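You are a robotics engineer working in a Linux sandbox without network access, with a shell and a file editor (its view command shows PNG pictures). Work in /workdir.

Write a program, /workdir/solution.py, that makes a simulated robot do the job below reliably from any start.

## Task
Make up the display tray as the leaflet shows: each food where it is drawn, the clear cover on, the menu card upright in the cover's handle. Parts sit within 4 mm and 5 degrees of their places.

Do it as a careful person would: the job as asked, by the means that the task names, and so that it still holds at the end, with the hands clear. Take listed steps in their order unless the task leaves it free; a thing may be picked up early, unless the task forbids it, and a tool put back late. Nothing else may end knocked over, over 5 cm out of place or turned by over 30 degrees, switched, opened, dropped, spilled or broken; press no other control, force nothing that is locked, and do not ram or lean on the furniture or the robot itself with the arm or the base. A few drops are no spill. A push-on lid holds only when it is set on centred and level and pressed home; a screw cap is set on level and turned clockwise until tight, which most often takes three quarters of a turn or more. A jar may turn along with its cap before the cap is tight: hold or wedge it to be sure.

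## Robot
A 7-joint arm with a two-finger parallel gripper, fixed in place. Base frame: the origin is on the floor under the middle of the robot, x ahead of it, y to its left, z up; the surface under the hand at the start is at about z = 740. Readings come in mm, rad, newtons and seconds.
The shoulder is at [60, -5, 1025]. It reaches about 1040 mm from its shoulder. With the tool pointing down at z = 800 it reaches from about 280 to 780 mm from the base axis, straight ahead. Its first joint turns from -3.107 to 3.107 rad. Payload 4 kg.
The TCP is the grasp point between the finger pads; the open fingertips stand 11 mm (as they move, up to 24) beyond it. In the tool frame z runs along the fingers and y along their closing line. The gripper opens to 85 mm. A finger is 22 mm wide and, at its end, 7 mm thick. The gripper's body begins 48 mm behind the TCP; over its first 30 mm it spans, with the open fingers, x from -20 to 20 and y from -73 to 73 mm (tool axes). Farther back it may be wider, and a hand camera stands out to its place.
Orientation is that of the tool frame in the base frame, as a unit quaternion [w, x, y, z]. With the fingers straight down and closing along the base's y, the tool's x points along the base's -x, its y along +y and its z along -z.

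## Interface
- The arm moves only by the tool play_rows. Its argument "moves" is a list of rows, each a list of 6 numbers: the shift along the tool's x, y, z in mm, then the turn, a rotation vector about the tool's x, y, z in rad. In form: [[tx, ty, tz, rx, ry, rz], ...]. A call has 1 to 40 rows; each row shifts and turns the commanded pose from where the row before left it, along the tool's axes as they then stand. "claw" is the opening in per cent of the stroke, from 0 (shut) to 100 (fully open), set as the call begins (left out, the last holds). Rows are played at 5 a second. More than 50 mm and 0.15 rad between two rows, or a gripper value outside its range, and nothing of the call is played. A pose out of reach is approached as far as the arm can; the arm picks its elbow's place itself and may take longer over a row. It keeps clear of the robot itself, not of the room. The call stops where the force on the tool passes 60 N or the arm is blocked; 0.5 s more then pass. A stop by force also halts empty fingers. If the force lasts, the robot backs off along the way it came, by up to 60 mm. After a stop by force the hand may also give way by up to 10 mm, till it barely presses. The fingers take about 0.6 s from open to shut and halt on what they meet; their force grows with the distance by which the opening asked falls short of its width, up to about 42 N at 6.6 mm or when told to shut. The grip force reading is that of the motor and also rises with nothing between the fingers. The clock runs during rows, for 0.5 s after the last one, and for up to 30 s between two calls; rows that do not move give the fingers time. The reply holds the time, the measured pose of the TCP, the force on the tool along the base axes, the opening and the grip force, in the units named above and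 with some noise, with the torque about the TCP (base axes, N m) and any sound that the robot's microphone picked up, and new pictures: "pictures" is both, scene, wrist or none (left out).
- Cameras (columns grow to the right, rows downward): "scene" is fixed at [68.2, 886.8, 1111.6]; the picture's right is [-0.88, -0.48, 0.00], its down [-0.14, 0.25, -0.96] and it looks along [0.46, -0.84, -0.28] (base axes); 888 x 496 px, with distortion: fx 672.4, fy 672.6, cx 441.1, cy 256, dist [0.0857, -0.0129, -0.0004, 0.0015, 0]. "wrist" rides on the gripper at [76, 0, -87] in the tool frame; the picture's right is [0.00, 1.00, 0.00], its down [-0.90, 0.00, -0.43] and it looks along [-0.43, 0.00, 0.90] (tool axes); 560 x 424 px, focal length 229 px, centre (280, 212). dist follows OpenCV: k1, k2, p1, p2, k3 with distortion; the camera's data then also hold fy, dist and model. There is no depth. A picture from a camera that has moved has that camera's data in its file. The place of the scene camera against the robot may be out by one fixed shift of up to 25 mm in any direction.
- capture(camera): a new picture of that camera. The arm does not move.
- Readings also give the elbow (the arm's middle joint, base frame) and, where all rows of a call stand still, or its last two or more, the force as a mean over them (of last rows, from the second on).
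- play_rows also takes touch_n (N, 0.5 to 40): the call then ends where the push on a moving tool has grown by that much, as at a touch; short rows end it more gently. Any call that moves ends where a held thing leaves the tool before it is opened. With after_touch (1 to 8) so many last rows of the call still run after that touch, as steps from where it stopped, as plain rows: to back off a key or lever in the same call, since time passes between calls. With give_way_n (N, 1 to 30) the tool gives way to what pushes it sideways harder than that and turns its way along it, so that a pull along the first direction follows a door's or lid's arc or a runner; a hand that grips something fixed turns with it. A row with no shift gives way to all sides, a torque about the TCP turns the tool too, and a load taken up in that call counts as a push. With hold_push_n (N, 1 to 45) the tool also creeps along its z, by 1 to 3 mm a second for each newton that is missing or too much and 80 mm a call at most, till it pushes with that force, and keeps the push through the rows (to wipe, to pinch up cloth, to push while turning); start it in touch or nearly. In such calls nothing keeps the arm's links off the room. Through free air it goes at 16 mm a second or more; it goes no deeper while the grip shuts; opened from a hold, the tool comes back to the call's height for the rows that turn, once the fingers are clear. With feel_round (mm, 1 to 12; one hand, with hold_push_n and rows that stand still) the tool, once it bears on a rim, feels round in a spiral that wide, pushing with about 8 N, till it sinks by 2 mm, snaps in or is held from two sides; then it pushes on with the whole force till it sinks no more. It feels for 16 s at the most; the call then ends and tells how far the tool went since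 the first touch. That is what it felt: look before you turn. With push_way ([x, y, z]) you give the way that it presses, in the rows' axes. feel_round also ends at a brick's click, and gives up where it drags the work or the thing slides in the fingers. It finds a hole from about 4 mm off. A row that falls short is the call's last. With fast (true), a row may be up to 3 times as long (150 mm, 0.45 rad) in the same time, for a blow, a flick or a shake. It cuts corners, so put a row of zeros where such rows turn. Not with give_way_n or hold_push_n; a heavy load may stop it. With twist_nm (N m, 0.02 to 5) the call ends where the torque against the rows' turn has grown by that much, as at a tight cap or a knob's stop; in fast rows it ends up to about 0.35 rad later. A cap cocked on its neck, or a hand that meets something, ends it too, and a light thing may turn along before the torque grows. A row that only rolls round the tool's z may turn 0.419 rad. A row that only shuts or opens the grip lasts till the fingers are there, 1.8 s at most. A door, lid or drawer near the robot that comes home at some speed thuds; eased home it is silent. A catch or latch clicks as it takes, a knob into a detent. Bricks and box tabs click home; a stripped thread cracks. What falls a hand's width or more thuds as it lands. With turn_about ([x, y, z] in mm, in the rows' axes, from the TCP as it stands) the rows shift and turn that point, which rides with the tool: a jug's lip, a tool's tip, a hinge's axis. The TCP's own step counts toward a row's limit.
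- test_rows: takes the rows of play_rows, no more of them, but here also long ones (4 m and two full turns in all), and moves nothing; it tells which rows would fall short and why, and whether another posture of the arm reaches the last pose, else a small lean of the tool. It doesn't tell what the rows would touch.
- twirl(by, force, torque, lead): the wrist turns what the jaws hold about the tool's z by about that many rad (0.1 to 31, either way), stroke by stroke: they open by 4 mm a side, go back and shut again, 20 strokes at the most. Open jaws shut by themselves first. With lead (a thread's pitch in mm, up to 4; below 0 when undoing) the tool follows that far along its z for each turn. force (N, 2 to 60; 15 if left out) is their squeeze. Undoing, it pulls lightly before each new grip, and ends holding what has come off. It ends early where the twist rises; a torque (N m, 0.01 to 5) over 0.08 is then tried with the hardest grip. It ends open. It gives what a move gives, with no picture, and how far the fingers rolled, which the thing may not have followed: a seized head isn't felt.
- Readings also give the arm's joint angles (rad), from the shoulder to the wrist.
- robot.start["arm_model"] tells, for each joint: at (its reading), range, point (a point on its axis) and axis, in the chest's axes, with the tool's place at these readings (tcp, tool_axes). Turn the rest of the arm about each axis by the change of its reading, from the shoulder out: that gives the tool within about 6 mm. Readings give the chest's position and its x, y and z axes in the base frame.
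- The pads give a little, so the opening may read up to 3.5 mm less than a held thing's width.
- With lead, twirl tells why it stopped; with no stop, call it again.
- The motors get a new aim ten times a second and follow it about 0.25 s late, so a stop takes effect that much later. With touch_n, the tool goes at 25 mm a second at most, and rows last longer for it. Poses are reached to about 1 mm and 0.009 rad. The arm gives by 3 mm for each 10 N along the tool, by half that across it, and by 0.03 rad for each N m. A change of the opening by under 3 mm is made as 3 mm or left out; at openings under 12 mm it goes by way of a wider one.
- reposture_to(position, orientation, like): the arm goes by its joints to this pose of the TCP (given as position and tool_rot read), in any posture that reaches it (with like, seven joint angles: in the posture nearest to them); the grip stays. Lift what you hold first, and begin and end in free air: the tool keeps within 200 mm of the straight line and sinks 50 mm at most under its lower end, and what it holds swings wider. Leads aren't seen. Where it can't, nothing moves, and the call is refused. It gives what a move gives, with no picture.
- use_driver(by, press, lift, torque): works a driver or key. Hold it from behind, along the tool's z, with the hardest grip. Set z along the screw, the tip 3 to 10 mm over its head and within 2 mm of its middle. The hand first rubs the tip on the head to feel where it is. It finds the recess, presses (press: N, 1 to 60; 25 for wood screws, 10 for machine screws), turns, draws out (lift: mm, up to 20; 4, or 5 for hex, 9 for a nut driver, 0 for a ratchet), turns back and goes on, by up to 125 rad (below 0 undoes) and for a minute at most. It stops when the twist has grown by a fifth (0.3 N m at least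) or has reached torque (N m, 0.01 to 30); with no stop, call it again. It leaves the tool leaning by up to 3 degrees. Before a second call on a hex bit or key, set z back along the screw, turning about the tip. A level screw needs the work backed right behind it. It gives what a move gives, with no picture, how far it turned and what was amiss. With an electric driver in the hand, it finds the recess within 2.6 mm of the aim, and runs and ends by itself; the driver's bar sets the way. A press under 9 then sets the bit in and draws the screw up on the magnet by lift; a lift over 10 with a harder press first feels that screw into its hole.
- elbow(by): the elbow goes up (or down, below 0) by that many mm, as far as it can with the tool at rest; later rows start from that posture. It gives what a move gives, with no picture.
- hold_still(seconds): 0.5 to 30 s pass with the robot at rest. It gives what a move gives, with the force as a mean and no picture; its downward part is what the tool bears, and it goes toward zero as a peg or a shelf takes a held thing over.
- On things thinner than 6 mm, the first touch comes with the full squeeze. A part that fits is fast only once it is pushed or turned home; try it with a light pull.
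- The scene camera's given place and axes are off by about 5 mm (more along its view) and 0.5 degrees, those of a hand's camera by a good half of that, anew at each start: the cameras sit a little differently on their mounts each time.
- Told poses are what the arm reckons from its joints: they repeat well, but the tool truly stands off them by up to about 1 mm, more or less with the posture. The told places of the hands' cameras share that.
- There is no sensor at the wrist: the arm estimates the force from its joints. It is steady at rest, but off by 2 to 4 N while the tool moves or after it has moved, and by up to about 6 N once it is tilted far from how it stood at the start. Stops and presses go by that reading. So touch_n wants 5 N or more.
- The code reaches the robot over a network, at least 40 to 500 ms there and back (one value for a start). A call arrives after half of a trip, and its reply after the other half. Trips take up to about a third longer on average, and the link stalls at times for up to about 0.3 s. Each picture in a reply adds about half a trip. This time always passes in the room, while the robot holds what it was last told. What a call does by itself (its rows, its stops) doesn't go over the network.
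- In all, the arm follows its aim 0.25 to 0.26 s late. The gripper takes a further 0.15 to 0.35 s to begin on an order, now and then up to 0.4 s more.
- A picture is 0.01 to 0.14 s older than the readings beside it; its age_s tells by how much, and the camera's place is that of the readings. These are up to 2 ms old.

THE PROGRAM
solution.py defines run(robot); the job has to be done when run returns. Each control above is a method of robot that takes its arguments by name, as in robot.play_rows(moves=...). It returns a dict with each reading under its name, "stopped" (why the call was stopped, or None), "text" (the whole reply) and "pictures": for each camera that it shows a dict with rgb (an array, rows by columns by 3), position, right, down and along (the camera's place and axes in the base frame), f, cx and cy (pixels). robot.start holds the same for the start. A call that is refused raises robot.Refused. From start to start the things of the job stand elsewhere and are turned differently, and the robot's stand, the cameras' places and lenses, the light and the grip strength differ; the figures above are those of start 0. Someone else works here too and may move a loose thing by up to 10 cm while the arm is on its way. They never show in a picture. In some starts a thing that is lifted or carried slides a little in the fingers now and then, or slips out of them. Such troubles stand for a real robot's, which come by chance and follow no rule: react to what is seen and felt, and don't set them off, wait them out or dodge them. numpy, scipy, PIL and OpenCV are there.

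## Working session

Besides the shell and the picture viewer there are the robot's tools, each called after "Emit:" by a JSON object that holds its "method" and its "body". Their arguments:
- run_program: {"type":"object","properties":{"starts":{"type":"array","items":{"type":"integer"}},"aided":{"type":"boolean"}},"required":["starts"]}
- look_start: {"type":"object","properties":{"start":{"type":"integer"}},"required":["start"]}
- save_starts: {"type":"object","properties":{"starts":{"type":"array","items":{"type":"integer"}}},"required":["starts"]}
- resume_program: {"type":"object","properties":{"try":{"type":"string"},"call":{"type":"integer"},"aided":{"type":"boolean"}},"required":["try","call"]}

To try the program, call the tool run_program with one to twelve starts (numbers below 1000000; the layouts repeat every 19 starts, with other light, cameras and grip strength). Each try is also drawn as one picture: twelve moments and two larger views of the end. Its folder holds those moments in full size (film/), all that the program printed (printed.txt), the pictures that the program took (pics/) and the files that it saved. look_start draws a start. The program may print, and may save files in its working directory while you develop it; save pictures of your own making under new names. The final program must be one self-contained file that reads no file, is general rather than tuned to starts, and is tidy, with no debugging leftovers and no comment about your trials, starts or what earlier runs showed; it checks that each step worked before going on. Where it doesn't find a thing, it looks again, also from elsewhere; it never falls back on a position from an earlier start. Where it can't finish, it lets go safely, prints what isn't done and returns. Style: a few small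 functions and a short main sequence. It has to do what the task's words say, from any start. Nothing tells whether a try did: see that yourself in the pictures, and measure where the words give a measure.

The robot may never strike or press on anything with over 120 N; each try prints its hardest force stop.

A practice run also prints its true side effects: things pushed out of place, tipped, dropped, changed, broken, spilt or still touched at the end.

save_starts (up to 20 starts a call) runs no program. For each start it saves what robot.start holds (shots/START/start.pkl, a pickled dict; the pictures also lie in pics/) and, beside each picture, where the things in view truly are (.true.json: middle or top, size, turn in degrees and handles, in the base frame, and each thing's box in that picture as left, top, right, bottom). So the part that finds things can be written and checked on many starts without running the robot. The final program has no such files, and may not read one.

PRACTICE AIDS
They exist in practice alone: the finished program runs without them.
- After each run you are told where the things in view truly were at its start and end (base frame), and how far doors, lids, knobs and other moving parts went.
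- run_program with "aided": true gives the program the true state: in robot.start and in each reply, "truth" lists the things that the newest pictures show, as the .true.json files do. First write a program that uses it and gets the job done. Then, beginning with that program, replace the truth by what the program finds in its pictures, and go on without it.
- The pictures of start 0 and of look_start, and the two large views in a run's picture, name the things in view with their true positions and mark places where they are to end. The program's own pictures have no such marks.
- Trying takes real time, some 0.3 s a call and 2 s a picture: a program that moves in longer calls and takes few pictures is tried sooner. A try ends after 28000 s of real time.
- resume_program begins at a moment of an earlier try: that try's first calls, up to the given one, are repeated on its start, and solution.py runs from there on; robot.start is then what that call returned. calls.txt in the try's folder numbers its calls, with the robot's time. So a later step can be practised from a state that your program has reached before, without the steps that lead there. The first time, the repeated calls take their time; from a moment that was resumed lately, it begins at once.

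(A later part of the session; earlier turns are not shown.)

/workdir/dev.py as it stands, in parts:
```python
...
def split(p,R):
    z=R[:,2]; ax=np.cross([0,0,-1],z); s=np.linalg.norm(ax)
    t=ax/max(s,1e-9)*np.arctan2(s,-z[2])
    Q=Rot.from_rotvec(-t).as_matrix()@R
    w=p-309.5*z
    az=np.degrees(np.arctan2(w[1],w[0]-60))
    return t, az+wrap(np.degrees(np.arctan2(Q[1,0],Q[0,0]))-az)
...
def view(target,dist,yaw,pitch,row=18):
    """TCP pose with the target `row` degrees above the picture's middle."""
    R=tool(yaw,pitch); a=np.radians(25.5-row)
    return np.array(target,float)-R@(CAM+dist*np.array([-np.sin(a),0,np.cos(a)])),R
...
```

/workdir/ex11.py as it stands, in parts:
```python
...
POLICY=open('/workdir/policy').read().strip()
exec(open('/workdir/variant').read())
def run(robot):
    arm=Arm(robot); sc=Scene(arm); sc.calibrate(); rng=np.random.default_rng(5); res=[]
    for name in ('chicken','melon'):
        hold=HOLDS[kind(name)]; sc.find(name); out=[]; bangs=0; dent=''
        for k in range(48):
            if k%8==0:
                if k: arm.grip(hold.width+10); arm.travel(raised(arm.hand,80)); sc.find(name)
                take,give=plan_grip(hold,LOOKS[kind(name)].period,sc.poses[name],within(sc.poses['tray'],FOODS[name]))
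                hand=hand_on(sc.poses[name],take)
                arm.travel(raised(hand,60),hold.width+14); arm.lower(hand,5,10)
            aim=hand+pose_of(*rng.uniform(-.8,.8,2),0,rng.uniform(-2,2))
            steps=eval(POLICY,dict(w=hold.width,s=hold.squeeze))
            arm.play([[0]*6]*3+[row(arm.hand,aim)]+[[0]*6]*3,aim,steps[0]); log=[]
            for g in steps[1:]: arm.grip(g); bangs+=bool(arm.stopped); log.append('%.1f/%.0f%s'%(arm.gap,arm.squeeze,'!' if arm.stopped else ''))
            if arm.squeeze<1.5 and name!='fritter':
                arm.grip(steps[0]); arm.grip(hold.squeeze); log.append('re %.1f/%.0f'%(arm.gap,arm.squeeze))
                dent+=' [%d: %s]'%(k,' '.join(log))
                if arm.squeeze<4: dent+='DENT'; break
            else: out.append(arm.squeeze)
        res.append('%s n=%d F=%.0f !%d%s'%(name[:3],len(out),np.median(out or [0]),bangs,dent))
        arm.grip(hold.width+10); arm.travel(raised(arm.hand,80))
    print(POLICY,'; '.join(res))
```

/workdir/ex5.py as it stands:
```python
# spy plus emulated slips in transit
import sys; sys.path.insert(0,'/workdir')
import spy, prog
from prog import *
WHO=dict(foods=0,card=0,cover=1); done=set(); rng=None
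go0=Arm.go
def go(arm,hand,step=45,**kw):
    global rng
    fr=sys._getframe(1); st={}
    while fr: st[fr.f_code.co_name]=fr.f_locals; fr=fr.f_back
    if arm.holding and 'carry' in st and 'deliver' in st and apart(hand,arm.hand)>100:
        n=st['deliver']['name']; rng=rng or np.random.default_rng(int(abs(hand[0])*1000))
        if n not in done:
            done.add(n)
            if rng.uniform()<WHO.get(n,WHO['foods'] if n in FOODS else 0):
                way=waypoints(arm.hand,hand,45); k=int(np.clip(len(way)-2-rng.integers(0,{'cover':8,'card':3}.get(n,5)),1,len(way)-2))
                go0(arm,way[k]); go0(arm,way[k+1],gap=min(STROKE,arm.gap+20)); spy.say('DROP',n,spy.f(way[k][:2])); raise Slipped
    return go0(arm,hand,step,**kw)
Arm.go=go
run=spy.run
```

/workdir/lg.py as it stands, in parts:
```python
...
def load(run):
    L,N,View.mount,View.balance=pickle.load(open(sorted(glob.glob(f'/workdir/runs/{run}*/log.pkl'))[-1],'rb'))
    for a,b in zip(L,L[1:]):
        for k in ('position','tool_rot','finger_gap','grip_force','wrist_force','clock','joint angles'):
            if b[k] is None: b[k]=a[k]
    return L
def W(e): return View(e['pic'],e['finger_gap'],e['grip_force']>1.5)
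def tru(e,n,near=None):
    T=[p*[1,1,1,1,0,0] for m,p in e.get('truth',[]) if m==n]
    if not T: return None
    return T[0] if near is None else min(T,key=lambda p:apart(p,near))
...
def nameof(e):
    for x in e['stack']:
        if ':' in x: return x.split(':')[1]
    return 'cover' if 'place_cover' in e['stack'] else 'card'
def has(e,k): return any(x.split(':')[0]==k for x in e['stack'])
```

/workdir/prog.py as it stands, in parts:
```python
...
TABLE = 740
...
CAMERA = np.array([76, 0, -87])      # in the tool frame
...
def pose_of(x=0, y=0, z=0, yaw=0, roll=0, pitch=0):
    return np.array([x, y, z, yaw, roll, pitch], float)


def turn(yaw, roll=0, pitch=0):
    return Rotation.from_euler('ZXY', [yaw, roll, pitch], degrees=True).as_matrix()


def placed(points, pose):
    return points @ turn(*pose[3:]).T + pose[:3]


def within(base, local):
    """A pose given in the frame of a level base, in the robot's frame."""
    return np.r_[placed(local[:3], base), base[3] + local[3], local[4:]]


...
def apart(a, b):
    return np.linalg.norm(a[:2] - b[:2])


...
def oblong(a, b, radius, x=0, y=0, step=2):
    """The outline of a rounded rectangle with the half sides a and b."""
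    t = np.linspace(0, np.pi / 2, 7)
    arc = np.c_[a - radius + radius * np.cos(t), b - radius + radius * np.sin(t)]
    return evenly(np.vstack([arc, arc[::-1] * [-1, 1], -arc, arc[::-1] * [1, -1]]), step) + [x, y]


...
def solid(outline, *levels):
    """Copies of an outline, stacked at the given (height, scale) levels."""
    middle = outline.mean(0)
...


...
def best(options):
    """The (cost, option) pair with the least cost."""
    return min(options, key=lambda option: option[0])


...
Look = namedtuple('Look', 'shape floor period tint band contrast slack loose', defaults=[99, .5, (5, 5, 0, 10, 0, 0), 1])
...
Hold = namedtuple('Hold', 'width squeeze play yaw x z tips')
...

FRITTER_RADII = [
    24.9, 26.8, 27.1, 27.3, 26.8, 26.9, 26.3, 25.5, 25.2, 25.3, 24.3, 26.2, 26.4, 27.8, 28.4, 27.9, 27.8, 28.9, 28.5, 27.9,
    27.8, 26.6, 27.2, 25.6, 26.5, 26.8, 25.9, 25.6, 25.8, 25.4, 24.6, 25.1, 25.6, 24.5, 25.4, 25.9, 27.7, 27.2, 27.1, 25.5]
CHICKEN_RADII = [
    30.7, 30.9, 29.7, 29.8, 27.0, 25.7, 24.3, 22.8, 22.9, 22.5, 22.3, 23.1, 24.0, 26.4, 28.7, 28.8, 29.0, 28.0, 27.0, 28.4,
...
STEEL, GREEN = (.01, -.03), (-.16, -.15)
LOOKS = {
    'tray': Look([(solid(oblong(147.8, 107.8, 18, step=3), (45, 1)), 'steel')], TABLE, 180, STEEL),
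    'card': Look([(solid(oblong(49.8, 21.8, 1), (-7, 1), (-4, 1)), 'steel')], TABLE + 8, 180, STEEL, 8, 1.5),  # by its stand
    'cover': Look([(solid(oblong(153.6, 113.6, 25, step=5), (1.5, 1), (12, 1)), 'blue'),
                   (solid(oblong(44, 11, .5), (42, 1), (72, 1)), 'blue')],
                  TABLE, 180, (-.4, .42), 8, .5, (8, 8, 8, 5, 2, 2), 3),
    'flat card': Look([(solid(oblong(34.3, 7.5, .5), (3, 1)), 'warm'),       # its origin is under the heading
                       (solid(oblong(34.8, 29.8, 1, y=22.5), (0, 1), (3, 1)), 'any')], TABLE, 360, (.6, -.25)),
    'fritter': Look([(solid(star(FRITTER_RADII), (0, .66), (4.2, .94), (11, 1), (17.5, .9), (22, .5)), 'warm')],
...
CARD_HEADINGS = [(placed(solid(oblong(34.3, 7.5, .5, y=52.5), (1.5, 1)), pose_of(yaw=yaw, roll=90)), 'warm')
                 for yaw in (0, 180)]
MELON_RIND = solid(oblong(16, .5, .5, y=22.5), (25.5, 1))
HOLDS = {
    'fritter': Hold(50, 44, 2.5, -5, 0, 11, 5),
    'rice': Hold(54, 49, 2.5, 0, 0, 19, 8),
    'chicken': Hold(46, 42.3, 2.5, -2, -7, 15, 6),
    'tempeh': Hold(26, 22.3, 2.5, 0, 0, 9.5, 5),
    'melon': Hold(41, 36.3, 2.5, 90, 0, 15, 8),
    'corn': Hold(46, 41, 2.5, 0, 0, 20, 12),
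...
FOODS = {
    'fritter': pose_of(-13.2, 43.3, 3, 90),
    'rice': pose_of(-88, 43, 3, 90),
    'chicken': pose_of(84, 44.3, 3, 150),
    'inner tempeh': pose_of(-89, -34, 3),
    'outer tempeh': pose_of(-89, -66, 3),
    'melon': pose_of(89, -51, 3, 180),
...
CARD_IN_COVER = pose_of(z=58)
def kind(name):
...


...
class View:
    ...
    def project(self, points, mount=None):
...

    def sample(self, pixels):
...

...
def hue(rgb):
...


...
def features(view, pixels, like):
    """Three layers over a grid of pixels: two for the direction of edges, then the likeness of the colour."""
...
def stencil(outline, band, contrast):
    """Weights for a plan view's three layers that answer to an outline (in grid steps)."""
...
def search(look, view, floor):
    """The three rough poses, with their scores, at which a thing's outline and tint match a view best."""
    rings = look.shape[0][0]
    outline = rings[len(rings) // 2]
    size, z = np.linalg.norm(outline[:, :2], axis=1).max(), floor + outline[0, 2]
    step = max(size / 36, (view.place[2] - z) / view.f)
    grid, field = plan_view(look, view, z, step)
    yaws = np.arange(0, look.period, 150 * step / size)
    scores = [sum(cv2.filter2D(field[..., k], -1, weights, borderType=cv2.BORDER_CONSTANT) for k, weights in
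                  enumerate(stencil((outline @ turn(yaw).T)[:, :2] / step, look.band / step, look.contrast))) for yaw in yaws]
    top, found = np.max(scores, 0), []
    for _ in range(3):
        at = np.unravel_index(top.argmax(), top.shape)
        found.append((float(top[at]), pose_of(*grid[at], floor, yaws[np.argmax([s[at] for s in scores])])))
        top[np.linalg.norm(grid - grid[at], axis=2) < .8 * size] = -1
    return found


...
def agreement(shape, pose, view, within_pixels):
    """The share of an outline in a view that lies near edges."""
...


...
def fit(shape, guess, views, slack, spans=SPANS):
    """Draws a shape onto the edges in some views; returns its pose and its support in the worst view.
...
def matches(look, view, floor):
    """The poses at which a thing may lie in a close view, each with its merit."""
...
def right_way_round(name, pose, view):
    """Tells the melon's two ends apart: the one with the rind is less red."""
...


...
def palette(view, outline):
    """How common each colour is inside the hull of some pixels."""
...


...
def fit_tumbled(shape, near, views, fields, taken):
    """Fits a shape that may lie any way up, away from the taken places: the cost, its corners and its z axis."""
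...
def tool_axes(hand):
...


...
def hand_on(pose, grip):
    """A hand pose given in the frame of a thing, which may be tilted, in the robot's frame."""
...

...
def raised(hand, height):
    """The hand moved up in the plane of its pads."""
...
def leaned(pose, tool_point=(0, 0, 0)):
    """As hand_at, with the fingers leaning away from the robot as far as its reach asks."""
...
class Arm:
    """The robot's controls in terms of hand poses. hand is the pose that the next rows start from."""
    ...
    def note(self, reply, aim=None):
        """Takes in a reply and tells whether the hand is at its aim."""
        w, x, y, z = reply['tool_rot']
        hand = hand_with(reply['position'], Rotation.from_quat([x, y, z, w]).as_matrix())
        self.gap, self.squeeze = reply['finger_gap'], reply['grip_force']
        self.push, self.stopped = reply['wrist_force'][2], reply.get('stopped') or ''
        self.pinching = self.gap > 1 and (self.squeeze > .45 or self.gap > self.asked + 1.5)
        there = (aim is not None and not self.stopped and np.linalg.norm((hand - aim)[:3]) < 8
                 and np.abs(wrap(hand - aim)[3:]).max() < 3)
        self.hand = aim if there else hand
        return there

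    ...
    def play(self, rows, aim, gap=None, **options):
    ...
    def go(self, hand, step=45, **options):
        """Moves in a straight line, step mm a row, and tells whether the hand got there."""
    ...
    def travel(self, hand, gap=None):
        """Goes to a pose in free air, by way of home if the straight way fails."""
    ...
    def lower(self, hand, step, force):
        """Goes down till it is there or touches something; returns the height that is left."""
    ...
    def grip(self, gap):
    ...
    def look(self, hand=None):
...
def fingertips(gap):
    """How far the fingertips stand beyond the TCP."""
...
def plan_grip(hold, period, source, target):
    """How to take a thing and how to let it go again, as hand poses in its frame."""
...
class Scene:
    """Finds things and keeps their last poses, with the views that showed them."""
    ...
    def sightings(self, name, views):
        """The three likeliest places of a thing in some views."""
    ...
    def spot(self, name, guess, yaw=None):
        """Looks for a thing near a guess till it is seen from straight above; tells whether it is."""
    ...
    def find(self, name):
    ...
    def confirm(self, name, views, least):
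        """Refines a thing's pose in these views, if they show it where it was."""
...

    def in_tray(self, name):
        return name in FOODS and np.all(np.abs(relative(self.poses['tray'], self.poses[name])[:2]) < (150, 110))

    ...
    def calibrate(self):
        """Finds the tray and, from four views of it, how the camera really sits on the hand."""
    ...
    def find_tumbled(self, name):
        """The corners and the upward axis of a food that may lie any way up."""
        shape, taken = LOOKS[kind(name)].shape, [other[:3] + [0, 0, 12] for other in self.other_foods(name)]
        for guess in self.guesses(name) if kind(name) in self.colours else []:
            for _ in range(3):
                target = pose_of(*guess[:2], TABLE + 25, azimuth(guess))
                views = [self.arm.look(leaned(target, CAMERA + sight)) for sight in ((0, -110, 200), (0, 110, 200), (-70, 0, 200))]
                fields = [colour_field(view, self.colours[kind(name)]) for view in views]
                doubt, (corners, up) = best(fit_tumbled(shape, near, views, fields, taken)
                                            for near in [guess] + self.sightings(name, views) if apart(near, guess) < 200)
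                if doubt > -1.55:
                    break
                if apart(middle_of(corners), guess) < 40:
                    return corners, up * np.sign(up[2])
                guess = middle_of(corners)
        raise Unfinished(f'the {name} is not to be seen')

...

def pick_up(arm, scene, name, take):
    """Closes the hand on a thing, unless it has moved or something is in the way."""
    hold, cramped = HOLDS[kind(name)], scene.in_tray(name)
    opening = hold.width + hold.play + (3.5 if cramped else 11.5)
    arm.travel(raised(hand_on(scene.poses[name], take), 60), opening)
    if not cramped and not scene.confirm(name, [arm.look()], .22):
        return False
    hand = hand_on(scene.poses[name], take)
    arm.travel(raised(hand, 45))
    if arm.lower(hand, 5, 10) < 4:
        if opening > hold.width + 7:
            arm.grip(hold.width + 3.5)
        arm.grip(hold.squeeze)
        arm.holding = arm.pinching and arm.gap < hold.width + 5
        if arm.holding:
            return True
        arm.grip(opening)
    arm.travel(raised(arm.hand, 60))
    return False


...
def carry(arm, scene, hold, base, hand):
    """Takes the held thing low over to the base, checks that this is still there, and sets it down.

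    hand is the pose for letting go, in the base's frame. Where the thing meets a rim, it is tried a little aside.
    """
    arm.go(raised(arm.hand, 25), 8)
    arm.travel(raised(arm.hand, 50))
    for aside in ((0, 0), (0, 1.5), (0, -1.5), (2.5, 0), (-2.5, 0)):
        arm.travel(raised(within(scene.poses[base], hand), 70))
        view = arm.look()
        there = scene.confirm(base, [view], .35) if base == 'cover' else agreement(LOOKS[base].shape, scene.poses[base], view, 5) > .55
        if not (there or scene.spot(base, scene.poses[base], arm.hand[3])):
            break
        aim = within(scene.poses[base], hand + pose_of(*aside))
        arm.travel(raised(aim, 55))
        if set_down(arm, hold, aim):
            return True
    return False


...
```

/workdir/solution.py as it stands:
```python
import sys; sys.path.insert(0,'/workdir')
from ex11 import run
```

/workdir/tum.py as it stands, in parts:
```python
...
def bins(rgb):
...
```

```bash
cd /workdir && cat > ex13.py <<'E'
# when in the call does the trouble come?
import sys; sys.path.insert(0,'/workdir')
from prog import *
def run(robot):
    arm=Arm(robot); sc=Scene(arm); sc.calibrate()
    for name,n in (('chicken',25),('melon',25),('inner tempeh',25),('outer tempeh',1),('fritter',25),('rice',1)):
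        hold=HOLDS[kind(name)]; sc.find(name); out=[]
        take,give=plan_grip(hold,LOOKS[kind(name)].period,sc.poses[name],within(sc.poses['tray'],FOODS[name]))
        hand=hand_on(sc.poses[name],take)
        arm.travel(raised(hand,60),hold.width+14); arm.lower(hand,5,10)
        for k in range(8):
            t0=robot.play_rows(moves=[[0]*6]*8,claw=(hold.width+3.5)/.85)['clock']
            r=robot.play_rows(moves=[[0]*6]*n,claw=(hold.squeeze+1.2)/.85)
            out.append('%.1fs %.1f/%.0f%s'%(r['clock']-t0,r['finger_gap'],r['grip_force'],'!'+r['stopped'][15:17] if r['stopped'] else ''))
            if n==1:
                for j in range(3):
                    r=robot.hold_still(seconds=.5); out[-1]+=' %.1f/%.0f'%(r['finger_gap'],r['grip_force'])
        print(name,n,'; '.join(out))
        arm.grip(hold.width+10); arm.travel(raised(arm.hand,80))
E
printf "import sys; sys.path.insert(0,'/workdir')\nfrom ex13 import run\n" > solution.py
```

```text
(no output)
```

Emit:
{"method": "run_program", "body": {"starts": [78], "aided": true}}

```text
start 78: the program ran to its end; ended at 544 s after 201 calls; force stops 0; side effects: show chicken broken; show tempeh0 broken; show tempeh1 broken; show melon broken; picture: runs/073_start78/film.png
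truly, at the start (base frame, mm): display tray middle [379.0, -482.0, 763.0], turned 90.0 degrees; rice block middle [741.0, -214.0, 763.0], turned -43.0 degrees; vegetable fritter middle [688.0, -276.0, 755.0], turned -113.0 degrees; fried chicken piece middle [630.0, -332.0, 759.0], turned -36.0 degrees; tempeh finger middle [678.0, -128.0, 753.0], turned -45.0 degrees; tempeh finger middle [643.0, -169.0, 753.0], turned -40.0 degrees; corn round middle [598.0, -215.0, 761.0], turned -133.0 degrees; watermelon block middle [551.0, -269.0, 757.0], turned -137.0 degrees; clear tray cover middle [95.0, -750.0, 776.0], turned -131.0 degrees; menu card middle [722.0, -385.0, 778.0], turned -145.0 degrees; portion pan middle [650.0, -235.0, 746.0], turned -133.0 degrees
truly, at the end (base frame, mm): display tray middle [379.0, -482.0, 763.0], turned 90.0 degrees; rice block middle [741.0, -213.0, 763.0], turned -43.0 degrees; vegetable fritter middle [690.0, -276.0, 755.0], turned -113.0 degrees; fried chicken piece middle [631.0, -333.0, 759.0], turned -35.0 degrees; tempeh finger middle [679.0, -128.0, 753.0], turned -45.0 degrees; tempeh finger middle [643.0, -169.0, 753.0], turned -40.0 degrees; corn round middle [598.0, -215.0, 761.0], turned -133.0 degrees; watermelon block middle [551.0, -269.0, 757.0], turned -137.0 degrees; clear tray cover middle [95.0, -750.0, 776.0], turned -131.0 degrees; menu card middle [722.0, -385.0, 778.0], turned -145.0 degrees; portion pan middle [650.0, -235.0, 746.0], turned -133.0 degrees; card stand middle [722.0, -385.0, 751.0], turned -55.0 degrees
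chicken 25 6.0s 45.6/6; 6.3s 45.2/8; 2.8s 44.8/0!10; 5.9s 43.6/0; 6.1s 43.6/0; 6.1s 43.6/0; 6.1s 43.6/0; 6.1s 43.6/0
melon 25 2.2s 39.2/4!6:; 6.1s 38.8/6; 2.2s 39.6/0!7:; 5.9s 37.2/0; 6.0s 37.2/0; 6.1s 37.2/0; 6.1s 37.2/0; 6.0s 37.2/0
inner tempeh 25 5.9s 24.8/5; 2.3s 23.2/0!7:; 6.2s 23.2/0; 6.0s 23.2/0; 6.1s 23.2/0; 5.9s 23.2/0; 6.1s 23.2/0; 6.2s 23.2/0
outer tempeh 1 1.3s 24.8/5 24.8/5 24.8/5 24.8/6; 2.3s 29.1/0 24.0/0 24.0/0 24.0/0; 1.4s 24.0/0 24.0/0 24.0/0 24.0/0; 1.2s 24.0/0 24.0/0 24.0/0 24.0/0; 1.1s 24.0/0 24.0/0 24.0/0 24.0/0; 1.3s 24.0/0 24.0/0 24.0/0 24.0/0; 1.3s 24.0/0 24.0/0 24.0/0 24.0/0; 1.4s 24.0/0 24.0/0 24.0/0 24.0/0
fritter 25 1.9s 46.0/4!6:; 2.0s 46.0/0!5:; 6.7s 45.2/1; 6.1s 44.8/1; 6.4s 44.4/1; 6.1s 45.6/2; 5.9s 44.8/1; 6.4s 44.4/1
rice 1 1.3s 52.0/6 52.0/6 52.0/5 52.0/6; 1.2s 51.1/15 50.4/0 50.4/1 50.4/1; 1.4s 50.4/0 50.4/0 50.4/1 50.4/1; 1.1s 50.8/0 50.4/0 50.4/1 50.8/0; 1.3s 50.8/0 50.8/0 50.8/0 50.8/0; 1.3s 50.8/0 50.8/0 50.8/0 50.8/0; 1.3s 50.8/0 50.8/0 50.8/0 50.8/0; 1.3s 50.8/0 50.8/0 50.8/0 50.8/0
```

```bash
cd /workdir && cat > ex14.py <<'E'
# closing while rising
import sys; sys.path.insert(0,'/workdir')
from prog import *
RATE,DS=.8,1.2
exec(open('/workdir/variant').read())
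def run(robot):
    arm=Arm(robot); sc=Scene(arm); sc.calibrate()
    for name in ('chicken','melon','inner tempeh','fritter'):
        hold=HOLDS[kind(name)]; out=[]
        for k in range(16):
            if k%4==0:
                sc.find(name)
                take,give=plan_grip(hold,LOOKS[kind(name)].period,sc.poses[name],within(sc.poses['tray'],FOODS[name]))
                hand=hand_on(sc.poses[name],take)
                arm.travel(raised(hand,60),hold.width+14); arm.lower(hand,5,10)
            arm.grip(hold.width+3.5); arm.go(raised(hand,-2*RATE),1)
            arm.play([[0,0,-RATE,0,0,0]]*8,raised(arm.hand,8*RATE),hold.squeeze+(DS if name!='fritter' else 0))
            out.append('%.0f%s'%(arm.squeeze,'!%.0f'%arm.gap if arm.stopped else '')); bad=arm.stopped and name!='fritter'
            arm.go(raised(hand,1),2); arm.grip(hold.width+3.5)
            if k%4==3 or bad: arm.grip(hold.width+10); arm.travel(raised(arm.hand,80))
            if bad: break
        print(name,' '.join(out))
E
echo > variant; printf "import sys; sys.path.insert(0,'/workdir')\nfrom ex14 import run\n" > solution.py
```

```text
(no output)
```

Emit:
{"method": "run_program", "body": {"starts": [78,47], "aided": true}}

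```text
start 78: the program ran to its end; ended at 427 s after 178 calls; force stops 0; side effects: show chicken broken; show tempeh0 broken; show melon broken; picture: runs/074_start78/film.png
truly, at the start (base frame, mm): display tray middle [379.0, -482.0, 763.0], turned 90.0 degrees; rice block middle [741.0, -214.0, 763.0], turned -43.0 degrees; vegetable fritter middle [688.0, -276.0, 755.0], turned -113.0 degrees; fried chicken piece middle [630.0, -332.0, 759.0], turned -36.0 degrees; tempeh finger middle [678.0, -128.0, 753.0], turned -45.0 degrees; tempeh finger middle [643.0, -169.0, 753.0], turned -40.0 degrees; corn round middle [598.0, -215.0, 761.0], turned -133.0 degrees; watermelon block middle [551.0, -269.0, 757.0], turned -137.0 degrees; clear tray cover middle [95.0, -750.0, 776.0], turned -131.0 degrees; menu card middle [722.0, -385.0, 778.0], turned -145.0 degrees; portion pan middle [650.0, -235.0, 746.0], turned -133.0 degrees
truly, at the end (base frame, mm): display tray middle [379.0, -482.0, 763.0], turned 90.0 degrees; rice block middle [741.0, -214.0, 763.0], turned -43.0 degrees; vegetable fritter middle [690.0, -277.0, 755.0], turned -117.0 degrees; fried chicken piece middle [630.0, -332.0, 759.0], turned -35.0 degrees; tempeh finger middle [678.0, -128.0, 753.0], turned -44.0 degrees; tempeh finger middle [643.0, -169.0, 753.0], turned -40.0 degrees; corn round middle [598.0, -215.0, 761.0], turned -133.0 degrees; watermelon block middle [550.0, -269.0, 757.0], turned -137.0 degrees; clear tray cover middle [95.0, -750.0, 776.0], turned -131.0 degrees; menu card middle [722.0, -385.0, 778.0], turned -145.0 degrees; portion pan middle [650.0, -235.0, 746.0], turned -133.0 degrees; card stand middle [722.0, -385.0, 751.0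], turned -55.0 degrees
chicken 6 7 5 0!44
melon 6 0!38
inner tempeh 0!23
fritter 2 2 0!45 1 1 2 1 2 1 1 2 1 1 1 0 2

start 47: the program ran to its end; ended at 420 s after 172 calls; force stops 0; side effects: show tempeh0 broken; picture: runs/074_start47/film.png
truly, at the start (base frame, mm): display tray middle [625.0, -114.0, 763.0], turned 91.0 degrees; rice block middle [567.0, 266.0, 763.0], turned 0.0 degrees; vegetable fritter middle [572.0, 185.0, 755.0], turned -70.0 degrees; fried chicken piece middle [568.0, 103.0, 759.0], turned 7.0 degrees; tempeh finger middle [463.0, 285.0, 753.0], turned -2.0 degrees; tempeh finger middle [466.0, 231.0, 753.0], turned 3.0 degrees; corn round middle [464.0, 167.0, 761.0], turned -90.0 degrees; watermelon block middle [467.0, 95.0, 757.0], turned -94.0 degrees; clear tray cover middle [560.0, -478.0, 776.0], turned 39.0 degrees; menu card middle [706.0, 165.0, 778.0], turned -87.0 degrees; portion pan middle [516.0, 188.0, 746.0], turned -90.0 degrees; card stand middle [707.0, 165.0, 751.0], turned 3.0 degrees
truly, at the end (base frame, mm): display tray middle [625.0, -114.0, 763.0], turned 91.0 degrees; rice block middle [568.0, 266.0, 763.0], turned 0.0 degrees; vegetable fritter middle [566.0, 184.0, 755.0], turned -71.0 degrees; fried chicken piece middle [567.0, 104.0, 759.0], turned 7.0 degrees; tempeh finger middle [463.0, 285.0, 753.0], turned -1.0 degrees; tempeh finger middle [466.0, 231.0, 753.0], turned 3.0 degrees; corn round middle [464.0, 167.0, 761.0], turned -90.0 degrees; watermelon block middle [466.0, 96.0, 757.0], turned -94.0 degrees; clear tray cover middle [560.0, -478.0, 776.0], turned 39.0 degrees; menu card middle [706.0, 165.0, 778.0], turned -87.0 degrees; portion pan middle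 [516.0, 188.0, 746.0], turned -90.0 degrees; card stand middle [707.0, 165.0, 751.0], turned 3.0 degrees; leaflet middle [916.0, -91.0, 873.0], turned -90.0 degrees
chicken 6 5!45
melon 0!47
inner tempeh 8 6 0!24
fritter 4 0!46 1 1 1 1 0!46 2 0 0!45 1 1 0!45 2 1 0!45
```

```bash
cd /workdir && echo > variant && echo "(w+3.5,s-.9)" > policy; sed -i "s/for name in ('chicken','melon')/for name in ('chicken',)/; s/range(48)/range(24)/; s/k%8==0/k%3==0/; s/default_rng(5)/default_rng()/" ex11.py; printf "import sys; sys.path.insert(0,'/workdir')\nfrom ex11 import run\n" > solution.py
```

```text
(no output)
```

Emit:
{"method": "run_program", "body": {"starts": [78,47,71], "aided": true}}

```text
start 78: the program ran to its end; ended at 303 s after 117 calls; force stops 0; side effects: none; picture: runs/075_start78/film.png
truly, at the start (base frame, mm): display tray middle [379.0, -482.0, 763.0], turned 90.0 degrees; rice block middle [741.0, -214.0, 763.0], turned -43.0 degrees; vegetable fritter middle [688.0, -276.0, 755.0], turned -113.0 degrees; fried chicken piece middle [630.0, -332.0, 759.0], turned -36.0 degrees; tempeh finger middle [678.0, -128.0, 753.0], turned -45.0 degrees; tempeh finger middle [643.0, -169.0, 753.0], turned -40.0 degrees; corn round middle [598.0, -215.0, 761.0], turned -133.0 degrees; watermelon block middle [551.0, -269.0, 757.0], turned -137.0 degrees; clear tray cover middle [95.0, -750.0, 776.0], turned -131.0 degrees; menu card middle [722.0, -385.0, 778.0], turned -145.0 degrees; portion pan middle [650.0, -235.0, 746.0], turned -133.0 degrees
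truly, at the end (base frame, mm): display tray middle [379.0, -482.0, 763.0], turned 90.0 degrees; rice block middle [741.0, -214.0, 763.0], turned -43.0 degrees; vegetable fritter middle [688.0, -276.0, 755.0], turned -113.0 degrees; fried chicken piece middle [640.0, -334.0, 759.0], turned -39.0 degrees; tempeh finger middle [678.0, -128.0, 753.0], turned -45.0 degrees; tempeh finger middle [643.0, -169.0, 753.0], turned -40.0 degrees; corn round middle [598.0, -215.0, 761.0], turned -133.0 degrees; watermelon block middle [551.0, -269.0, 757.0], turned -137.0 degrees; clear tray cover middle [95.0, -750.0, 776.0], turned -131.0 degrees; menu card middle [722.0, -385.0, 778.0], turned -145.0 degrees; portion pan middle [650.0, -235.0, 746.0], turned -133.0 degrees; card stand middle [722.0, -385.0, 751.0], turned -55.0 degrees; leaflet middle [574.0, -747.0, 873.0], turned -135.0 degrees
(w+3.5,s-.9) chi n=24 F=10 !0

start 47: the program ran to its end; ended at 307 s after 116 calls; force stops 0; side effects: none; picture: runs/075_start47/film.png
truly, at the start (base frame, mm): display tray middle [625.0, -114.0, 763.0], turned 91.0 degrees; rice block middle [567.0, 266.0, 763.0], turned 0.0 degrees; vegetable fritter middle [572.0, 185.0, 755.0], turned -70.0 degrees; fried chicken piece middle [568.0, 103.0, 759.0], turned 7.0 degrees; tempeh finger middle [463.0, 285.0, 753.0], turned -2.0 degrees; tempeh finger middle [466.0, 231.0, 753.0], turned 3.0 degrees; corn round middle [464.0, 167.0, 761.0], turned -90.0 degrees; watermelon block middle [467.0, 95.0, 757.0], turned -94.0 degrees; clear tray cover middle [560.0, -478.0, 776.0], turned 39.0 degrees; menu card middle [706.0, 165.0, 778.0], turned -87.0 degrees; portion pan middle [516.0, 188.0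, 746.0], turned -90.0 degrees; card stand middle [707.0, 165.0, 751.0], turned 3.0 degrees
truly, at the end (base frame, mm): display tray middle [625.0, -114.0, 763.0], turned 91.0 degrees; rice block middle [568.0, 266.0, 763.0], turned 0.0 degrees; vegetable fritter middle [572.0, 185.0, 755.0], turned -70.0 degrees; fried chicken piece middle [578.0, 108.0, 759.0], turned -1.0 degrees; tempeh finger middle [463.0, 285.0, 753.0], turned -2.0 degrees; tempeh finger middle [466.0, 231.0, 753.0], turned 3.0 degrees; corn round middle [464.0, 167.0, 761.0], turned -90.0 degrees; watermelon block middle [467.0, 95.0, 757.0], turned -94.0 degrees; clear tray cover middle [560.0, -478.0, 776.0], turned 39.0 degrees; menu card middle [706.0, 165.0, 778.0], turned -87.0 degrees; portion pan middle [516.0, 188.0, 746.0], turned -90.0 degrees; card stand middle [707.0, 165.0, 751.0], turned 3.0 degrees; leaflet middle [916.0, -91.0, 873.0], turned -90.0 degrees
(w+3.5,s-.9) chi n=24 F=11 !0

start 71: the program ran to its end; ended at 308 s after 116 calls; force stops 0; side effects: none; picture: runs/075_start71/film.png
truly, at the start (base frame, mm): display tray middle [596.0, -171.0, 763.0], turned -12.0 degrees; rice block middle [621.0, 228.0, 763.0], turned -4.0 degrees; vegetable fritter middle [619.0, 147.0, 755.0], turned -74.0 degrees; fried chicken piece middle [610.0, 66.0, 759.0], turned 3.0 degrees; tempeh finger middle [518.0, 255.0, 753.0], turned -6.0 degrees; tempeh finger middle [517.0, 201.0, 753.0], turned -1.0 degrees; corn round middle [511.0, 137.0, 761.0], turned -94.0 degrees; watermelon block middle [508.0, 65.0, 757.0], turned -98.0 degrees; clear tray cover middle [541.0, -599.0, 776.0], turned -44.0 degrees; menu card middle [811.0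, 71.0, 778.0], turned -108.0 degrees; portion pan middle [564.0, 154.0, 746.0], turned -94.0 degrees
truly, at the end (base frame, mm): display tray middle [596.0, -171.0, 763.0], turned -12.0 degrees; rice block middle [621.0, 228.0, 763.0], turned -4.0 degrees; vegetable fritter middle [619.0, 147.0, 755.0], turned -74.0 degrees; fried chicken piece middle [616.0, 71.0, 759.0], turned -1.0 degrees; tempeh finger middle [518.0, 255.0, 753.0], turned -6.0 degrees; tempeh finger middle [517.0, 201.0, 753.0], turned -1.0 degrees; corn round middle [511.0, 137.0, 761.0], turned -94.0 degrees; watermelon block middle [509.0, 65.0, 757.0], turned -98.0 degrees; clear tray cover middle [541.0, -599.0, 776.0], turned -44.0 degrees; menu card middle [811.0, 71.0, 778.0], turned -108.0 degrees; portion pan middle [564.0, 154.0, 746.0], turned -94.0 degrees; card stand middle [812.0, 71.0, 751.0], turned -18.0 degrees; leaflet middle [885.0, -229.0, 873.0], turned -88.0 degrees
(w+3.5,s-.9) chi n=24 F=11 !0
```

```bash
cd /workdir && python - <<'E'
s=open('prog.py').read()
def rep(a,b):
    global s
    assert s.count(a)==1,a
    s=s.replace(a,b)
rep("Hold(54, 49, 2.5","Hold(54, 48.2, 2.5")
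rep("Hold(46, 42.3, 2.5","Hold(46, 41.4, 2.5")
rep("Hold(26, 22.3, 2.5","Hold(26, 21.5, 2.5")
rep("Hold(41, 36.3, 2.5","Hold(41, 35.4, 2.5")
rep('''        if opening > hold.width + 7:
            arm.grip(hold.width + 3.5)
        arm.grip(hold.squeeze)
        arm.holding = arm.pinching and arm.gap < hold.width + 5
        if arm.holding:
            return True
        arm.grip(opening)
''','''        if take_hold(arm, hold):
            return True
        arm.grip(opening)
''')
rep('''def pick_up(arm, scene, name, take):
''','''def take_hold(arm, hold):
    """Closes the fingers from just beside a thing, anew where they halt early; tells whether they hold it."""
    for _ in range(3):
        arm.grip(hold.width + 3.5)
        arm.grip(hold.squeeze)
        if not arm.stopped:
            break
    arm.holding = arm.pinching and arm.gap < hold.width + 5
    return arm.holding


def pick_up(arm, scene, name, take):
''')
open('prog.py','w').write(s)
E
awk 'length>120{print FILENAME": "FNR": "length": "$0}' prog.py
```

```text
prog.py: 129: 121: Look = namedtuple('Look', 'shape floor period tint band contrast slack loose', defaults=[99, .5, (5, 5, 0, 10, 0, 0), 1])
prog.py: 138: 123:     24.9, 26.8, 27.1, 27.3, 26.8, 26.9, 26.3, 25.5, 25.2, 25.3, 24.3, 26.2, 26.4, 27.8, 28.4, 27.9, 27.8, 28.9, 28.5, 27.9,
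prog.py: 139: 123:     27.8, 26.6, 27.2, 25.6, 26.5, 26.8, 25.9, 25.6, 25.8, 25.4, 24.6, 25.1, 25.6, 24.5, 25.4, 25.9, 27.7, 27.2, 27.1, 25.5]
prog.py: 141: 123:     30.7, 30.9, 29.7, 29.8, 27.0, 25.7, 24.3, 22.8, 22.9, 22.5, 22.3, 23.1, 24.0, 26.4, 28.7, 28.8, 29.0, 28.0, 27.0, 28.4,
prog.py: 142: 123:     28.5, 28.2, 30.1, 29.0, 30.5, 29.1, 27.9, 25.9, 24.0, 22.9, 20.4, 19.5, 20.0, 20.4, 20.4, 21.5, 22.9, 24.1, 25.7, 30.4]
prog.py: 146: 125:     'card': Look([(solid(oblong(49.8, 21.8, 1), (-7, 1), (-4, 1)), 'steel')], TABLE + 8, 180, STEEL, 8, 1.5),  # by its stand
prog.py: 163: 125:     'corn': Look([(solid(star([21.7, 23.2] * 14), (3.7, 1), (31, 1), (34, .95)), 'warm')], TABLE + 4, 360 / 14, (.15, -.75)),
prog.py: 266: 127:     return grid, features(view, pixels, np.exp(-((hues - depth * tint) ** 2).sum(2) / (.07 + .08 * np.linalg.norm(tint)) ** 2))
prog.py: 290: 126:                   enumerate(stencil((outline @ turn(yaw).T)[:, :2] / step, look.band / step, look.contrast))) for yaw in yaws]
prog.py: 366: 123:             step = -np.linalg.solve(weighted @ slope + np.diag(stiffness), weighted @ miss + stiffness * (x - start)[free])
prog.py: 374: 123:     for (score, rough), flip, loose in product(search(look, view, floor), np.arange(0, look.period, 180), {1, look.loose}):
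prog.py: 384: 126:     rind, flesh = (hue(view.sample(view.project(placed(MELON_RIND * [1, side, 1], pose))))[..., 0].mean() for side in (1, -1))
prog.py: 390: 125:     return tuple(np.dstack([9 * hue(rgb) + 12, 4 * np.log(rgb.sum(2) + 24) - 12]).clip(0, 31).astype(int).transpose(2, 0, 1))
prog.py: 395: 126:     mask, counts = cv2.fillConvexPoly(np.zeros(view.rgb.shape[:2]), cv2.convexHull(np.int32(outline)), 1), np.zeros((32,) * 3)
prog.py: 437: 123:                                    recombination=.9, polish=False, vectorized=True, updating='deferred') for _ in range(4)]
prog.py: 780: 123:             card, _ = fit(CARD_HEADINGS, within(cover, CARD_IN_COVER + pose_of(z=z, roll=roll)), views, (5, 1, 5, 3, 3, 0))
prog.py: 797: 131:                 views = [self.arm.look(leaned(target, CAMERA + sight)) for sight in ((0, -110, 200), (0, 110, 200), (-70, 0, 200))]
prog.py: 800: 122:                                             for near in [guess] + self.sightings(name, views) if apart(near, guess) < 200)
prog.py: 814: 123:         upturned = look._replace(shape=[(rings[::-1, ::-1] * [1, -1, -1] + [0, 0, top], cue) for rings, cue in look.shape])
prog.py: 932: 135:         there = scene.confirm(base, [view], .35) if base == 'cover' else agreement(LOOKS[base].shape, scene.poses[base], view, 5) > .55
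prog.py: 957: 124:     take, give = plan_grip(HOLDS[kind(name)], LOOKS[kind(name)].period, scene.poses[name], within(scene.poses[base], place))
prog.py: 979: 142:     hand_corners = list(product((-20, 20), (-73, 73), [-48])) + list(product((-11, 11), (-7 - width / 2, 7 + width / 2), [fingertips(width)]))
```

```bash
cd /workdir && python - <<'E'
import re,textwrap
s=open('prog.py').read()
def rep(a,b):
    global s
    assert s.count(a)==1,a
    s=s.replace(a,b)
rep("""Look = namedtuple('Look', 'shape floor period tint band contrast slack loose', defaults=[99, .5, (5, 5, 0, 10, 0, 0), 1])
""","""Look = namedtuple('Look', 'shape floor period tint band contrast slack loose',
                  defaults=[99, .5, (5, 5, 0, 10, 0, 0), 1])
""")
for n in ('FRITTER_RADII','CHICKEN_RADII'):
    m=re.search(n+r' = \[\n(.*?)\]\n',s,re.S); v=m.group(1).split(); 
    s=s.replace(m.group(0),n+' = [\n'+'\n'.join('    '+' '.join(v[i:i+14]) for i in range(0,40,14))+']\n')
rep("""    'card': Look([(solid(oblong(49.8, 21.8, 1), (-7, 1), (-4, 1)), 'steel')], TABLE + 8, 180, STEEL, 8, 1.5),  # by its stand
""","""    'card': Look([(solid(oblong(49.8, 21.8, 1), (-7, 1), (-4, 1)), 'steel')],     # it is found by its stand
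                 TABLE + 8, 180, STEEL, 8, 1.5),
""")
rep("""    'flat card': Look([(solid(oblong(34.3, 7.5, .5), (3, 1)), 'warm'),       # its origin is under the heading
""","""    'flat card': Look([(solid(oblong(34.3, 7.5, .5), (3, 1)), 'warm'),            # its origin is under the heading
""")
rep("""(34, .95)), 'warm')], TABLE + 4, 360 / 14, (.15, -.75)),
""","""(34, .95)), 'warm')],
                 TABLE + 4, 360 / 14, (.15, -.75)),
""")
rep("""    return grid, features(view, pixels, np.exp(-((hues - depth * tint) ** 2).sum(2) / (.07 + .08 * np.linalg.norm(tint)) ** 2))
""","""    like = np.exp(-((hues - depth * tint) ** 2).sum(2) / (.07 + .08 * np.linalg.norm(tint)) ** 2)
    return grid, features(view, pixels, like)
""")
rep("""    scores = [sum(cv2.filter2D(field[..., k], -1, weights, borderType=cv2.BORDER_CONSTANT) for k, weights in
                  enumerate(stencil((outline @ turn(yaw).T)[:, :2] / step, look.band / step, look.contrast))) for yaw in yaws]
""","""    stencils = [stencil((outline @ turn(yaw).T)[:, :2] / step, look.band / step, look.contrast) for yaw in yaws]
    scores = [sum(cv2.filter2D(field[..., k], -1, weights[k], borderType=cv2.BORDER_CONSTANT) for k in range(3))
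              for weights in stencils]
""")
rep("""            step = -np.linalg.solve(weighted @ slope + np.diag(stiffness), weighted @ miss + stiffness * (x - start)[free])
""","""            pull = weighted @ miss + stiffness * (x - start)[free]
            step = -np.linalg.solve(weighted @ slope + np.diag(stiffness), pull)
""")
rep("""    for (score, rough), flip, loose in product(search(look, view, floor), np.arange(0, look.period, 180), {1, look.loose}):
""","""    flips = np.arange(0, look.period, 180)
    for (score, rough), flip, loose in product(search(look, view, floor), flips, {1, look.loose}):
""")
rep("""    rind, flesh = (hue(view.sample(view.project(placed(MELON_RIND * [1, side, 1], pose))))[..., 0].mean() for side in (1, -1))
""","""    ends = (view.project(placed(MELON_RIND * [1, side, 1], pose)) for side in (1, -1))
    rind, flesh = (hue(view.sample(end))[..., 0].mean() for end in ends)
""")
rep("""    return tuple(np.dstack([9 * hue(rgb) + 12, 4 * np.log(rgb.sum(2) + 24) - 12]).clip(0, 31).astype(int).transpose(2, 0, 1))
""","""    bins = np.dstack([9 * hue(rgb) + 12, 4 * np.log(rgb.sum(2) + 24) - 12])
    return tuple(bins.clip(0, 31).astype(int).transpose(2, 0, 1))
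""")
rep("""    mask, counts = cv2.fillConvexPoly(np.zeros(view.rgb.shape[:2]), cv2.convexHull(np.int32(outline)), 1), np.zeros((32,) * 3)
""","""    mask = cv2.fillConvexPoly(np.zeros(view.rgb.shape[:2]), cv2.convexHull(np.int32(outline)), 1)
    counts = np.zeros((32,) * 3)
""")
rep("""                                   recombination=.9, polish=False, vectorized=True, updating='deferred') for _ in range(4)]
""","""                                   recombination=.9, polish=False, vectorized=True, updating='deferred')
            for _ in range(4)]
""")
rep("""            card, _ = fit(CARD_HEADINGS, within(cover, CARD_IN_COVER + pose_of(z=z, roll=roll)), views, (5, 1, 5, 3, 3, 0))
""","""            guess = within(cover, CARD_IN_COVER + pose_of(z=z, roll=roll))
            card, _ = fit(CARD_HEADINGS, guess, views, (5, 1, 5, 3, 3, 0))
""")
rep("""                views = [self.arm.look(leaned(target, CAMERA + sight)) for sight in ((0, -110, 200), (0, 110, 200), (-70, 0, 200))]
""","""                views = [self.arm.look(leaned(target, CAMERA + sight))
                         for sight in ((0, -110, 200), (0, 110, 200), (-70, 0, 200))]
""")
rep("""                doubt, (corners, up) = best(fit_tumbled(shape, near, views, fields, taken)
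                                            for near in [guess] + self.sightings(name, views) if apart(near, guess) < 200)
""","""                places = [guess] + [near for near in self.sightings(name, views) if apart(near, guess) < 200]
                doubt, (corners, up) = best(fit_tumbled(shape, near, views, fields, taken) for near in places)
""")
rep("""        upturned = look._replace(shape=[(rings[::-1, ::-1] * [1, -1, -1] + [0, 0, top], cue) for rings, cue in look.shape])
""","""        upturned = look._replace(shape=[(rings[::-1, ::-1] * [1, -1, -1] + [0, 0, top], cue)
                                        for rings, cue in look.shape])
""")
rep("""        view = arm.look()
        there = scene.confirm(base, [view], .35) if base == 'cover' else agreement(LOOKS[base].shape, scene.poses[base], view, 5) > .55
        if not (there or scene.spot(base, scene.poses[base], arm.hand[3])):
""","""        if not (scene.still_shows(base, arm.look()) or scene.spot(base, scene.poses[base], arm.hand[3])):
""")
rep("""    def in_tray(self, name):
""","""    def still_shows(self, base, view):
        \"\"\"Whether a view past the held thing shows the tray or the cover where it was.\"\"\"
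        if base == 'cover':
            return self.confirm(base, [view], .35)
        return agreement(LOOKS[base].shape, self.poses[base], view, 5) > .55

    def in_tray(self, name):
""")
rep("""    take, give = plan_grip(HOLDS[kind(name)], LOOKS[kind(name)].period, scene.poses[name], within(scene.poses[base], place))
""","""    source, target = scene.poses[name], within(scene.poses[base], place)
    take, give = plan_grip(HOLDS[kind(name)], LOOKS[kind(name)].period, source, target)
""")
rep("""    hand_corners = list(product((-20, 20), (-73, 73), [-48])) + list(product((-11, 11), (-7 - width / 2, 7 + width / 2), [fingertips(width)]))
    lowest = (np.vstack([(corners - arm.hand[:3]) @ tool_axes(arm.hand), hand_corners]) @ laid[2]).min()
""","""    body = list(product((-20, 20), (-73, 73), [-48]))
    tips = list(product((-11, 11), (-7 - width / 2, 7 + width / 2), [fingertips(width)]))
    lowest = (np.vstack([(corners - arm.hand[:3]) @ tool_axes(arm.hand), body, tips]) @ laid[2]).min()
""")
open('prog.py','w').write(s)
E
awk 'length>120{print FILENAME": "FNR": "length": "$0}' prog.py; python -m pyflakes prog.py 2>/dev/null; python -c "
import prog,prog_e,numpy as np
assert prog.FRITTER_RADII==prog_e.FRITTER_RADII and prog.CHICKEN_RADII==prog_e.CHICKEN_RADII
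from lg import *
import lg
L=load('054_start66')
for i in (258,272):
    e=L[i]; v=W(e); print(i+1,[(round(m,2),np.round(p,1).tolist()) for m,p in prog.matches(prog.LOOKS['cover'],v,777)], tru(e,'cover'))
e=[e for e in L if 'pic' in e and nameof(e)=='melon' and has(e,'look_over')][0]; v=W(e)
print([(round(m,2),prog.right_way_round('melon',p,v)) for m,p in prog.matches(prog.LOOKS['melon'],v,744)])
print(prog.palette(v,np.array([[100,100],[200,100],[150,200]])).sum())
"; grep -n "^def \|^class " prog.py | wc -l; wc -l prog.py
printf "import sys; sys.path.insert(0,'/workdir')\nfrom ex5 import run\n" > solution.py; sed -i 's/^WHO=dict(foods=0,card=0,cover=1)/WHO=dict(foods=.3,card=0,cover=0)/' ex5.py; grep -n WHO= ex5.py
```

```text
259 [(np.float64(1.88), [628.1, -116.9, 776.9, 180.8, 0.0, -0.0]), (np.float64(1.24), [628.5, -120.2, 776.5, 180.9, -5.6, 0.2]), (np.float64(0.65), [641.9, 92.4, 806.4, 0.6, 2.3, -0.2])] [ 628. -116.  777.    1.    0.    0.]
273 [(np.float64(1.67), [628.1, -114.9, 778.1, 180.7, 2.0, 0.0]), (np.float64(1.54), [628.2, -116.4, 777.1, 180.8, -0.0, 0.0])] [ 628. -116.  777.    1.    0.    0.]
[(np.float64(2.5), np.True_), (np.float64(2.27), np.False_), (np.float64(1.07), np.False_), (np.float64(0.95), np.True_)]
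1.0000000000000002
80
1164 prog.py
5:WHO=dict(foods=.3,card=0,cover=0); done=set(); rng=None
```

```bash
cd /workdir && cat solution.py && wc -l prog.py && ls
```

```text
import sys; sys.path.insert(0,'/workdir')
from ex5 import run
1164 prog.py
Q.pkl
__pycache__
a.out
aided.py
b.out
ba.py
cal0.npy
cases.pkl
chicken.pkl
counter
dd.py
dd2.py
dev.py
dr.py
drops.pkl
ds
eng.py
ev.py
ev2.py
ex1.py
ex10.py
ex11.py
ex12.py
ex13.py
ex14.py
ex2.py
ex3.py
ex4.py
ex5.py
ex6.py
ex7.py
ex8.py
ex9.py
exp.py
fit2.py
fitshape.py
fritter.pkl
judge.py
leafmatch.py
leafout.npz
learn.py
learn2.py
lg.py
lm2.py
mk.py
mont.py
off.py
pics
plan.py
policy
prog.py
prog_a.py
prog_b.py
prog_c.py
prog_d.py
prog_e.py
rs.py
runs
shapes.pkl
shots
show.py
shp.py
solution.py
spy.py
sr.py
srch.py
start0
t.py
t0.py
t10.py
t11.py
t12.py
t13.py
t14.py
t15.py
t16.py
t17.py
t18.py
t19.py
t2.out
t2.py
t20.py
t21.py
t22.py
t23.py
t24.py
t25.py
t26.py
t27.py
t28.py
t29.py
t3.py
t30.py
t31.py
t32.py
t33.py
t34.py
t35.py
t36.py
t37.py
t38.py
t39.py
t4.py
t40.py
t41.py
t5.py
t6.py
t7.py
t8.py
t9.py
tmp.png
tri.py
tum.py
v
variant
vis.py
wid.py
```

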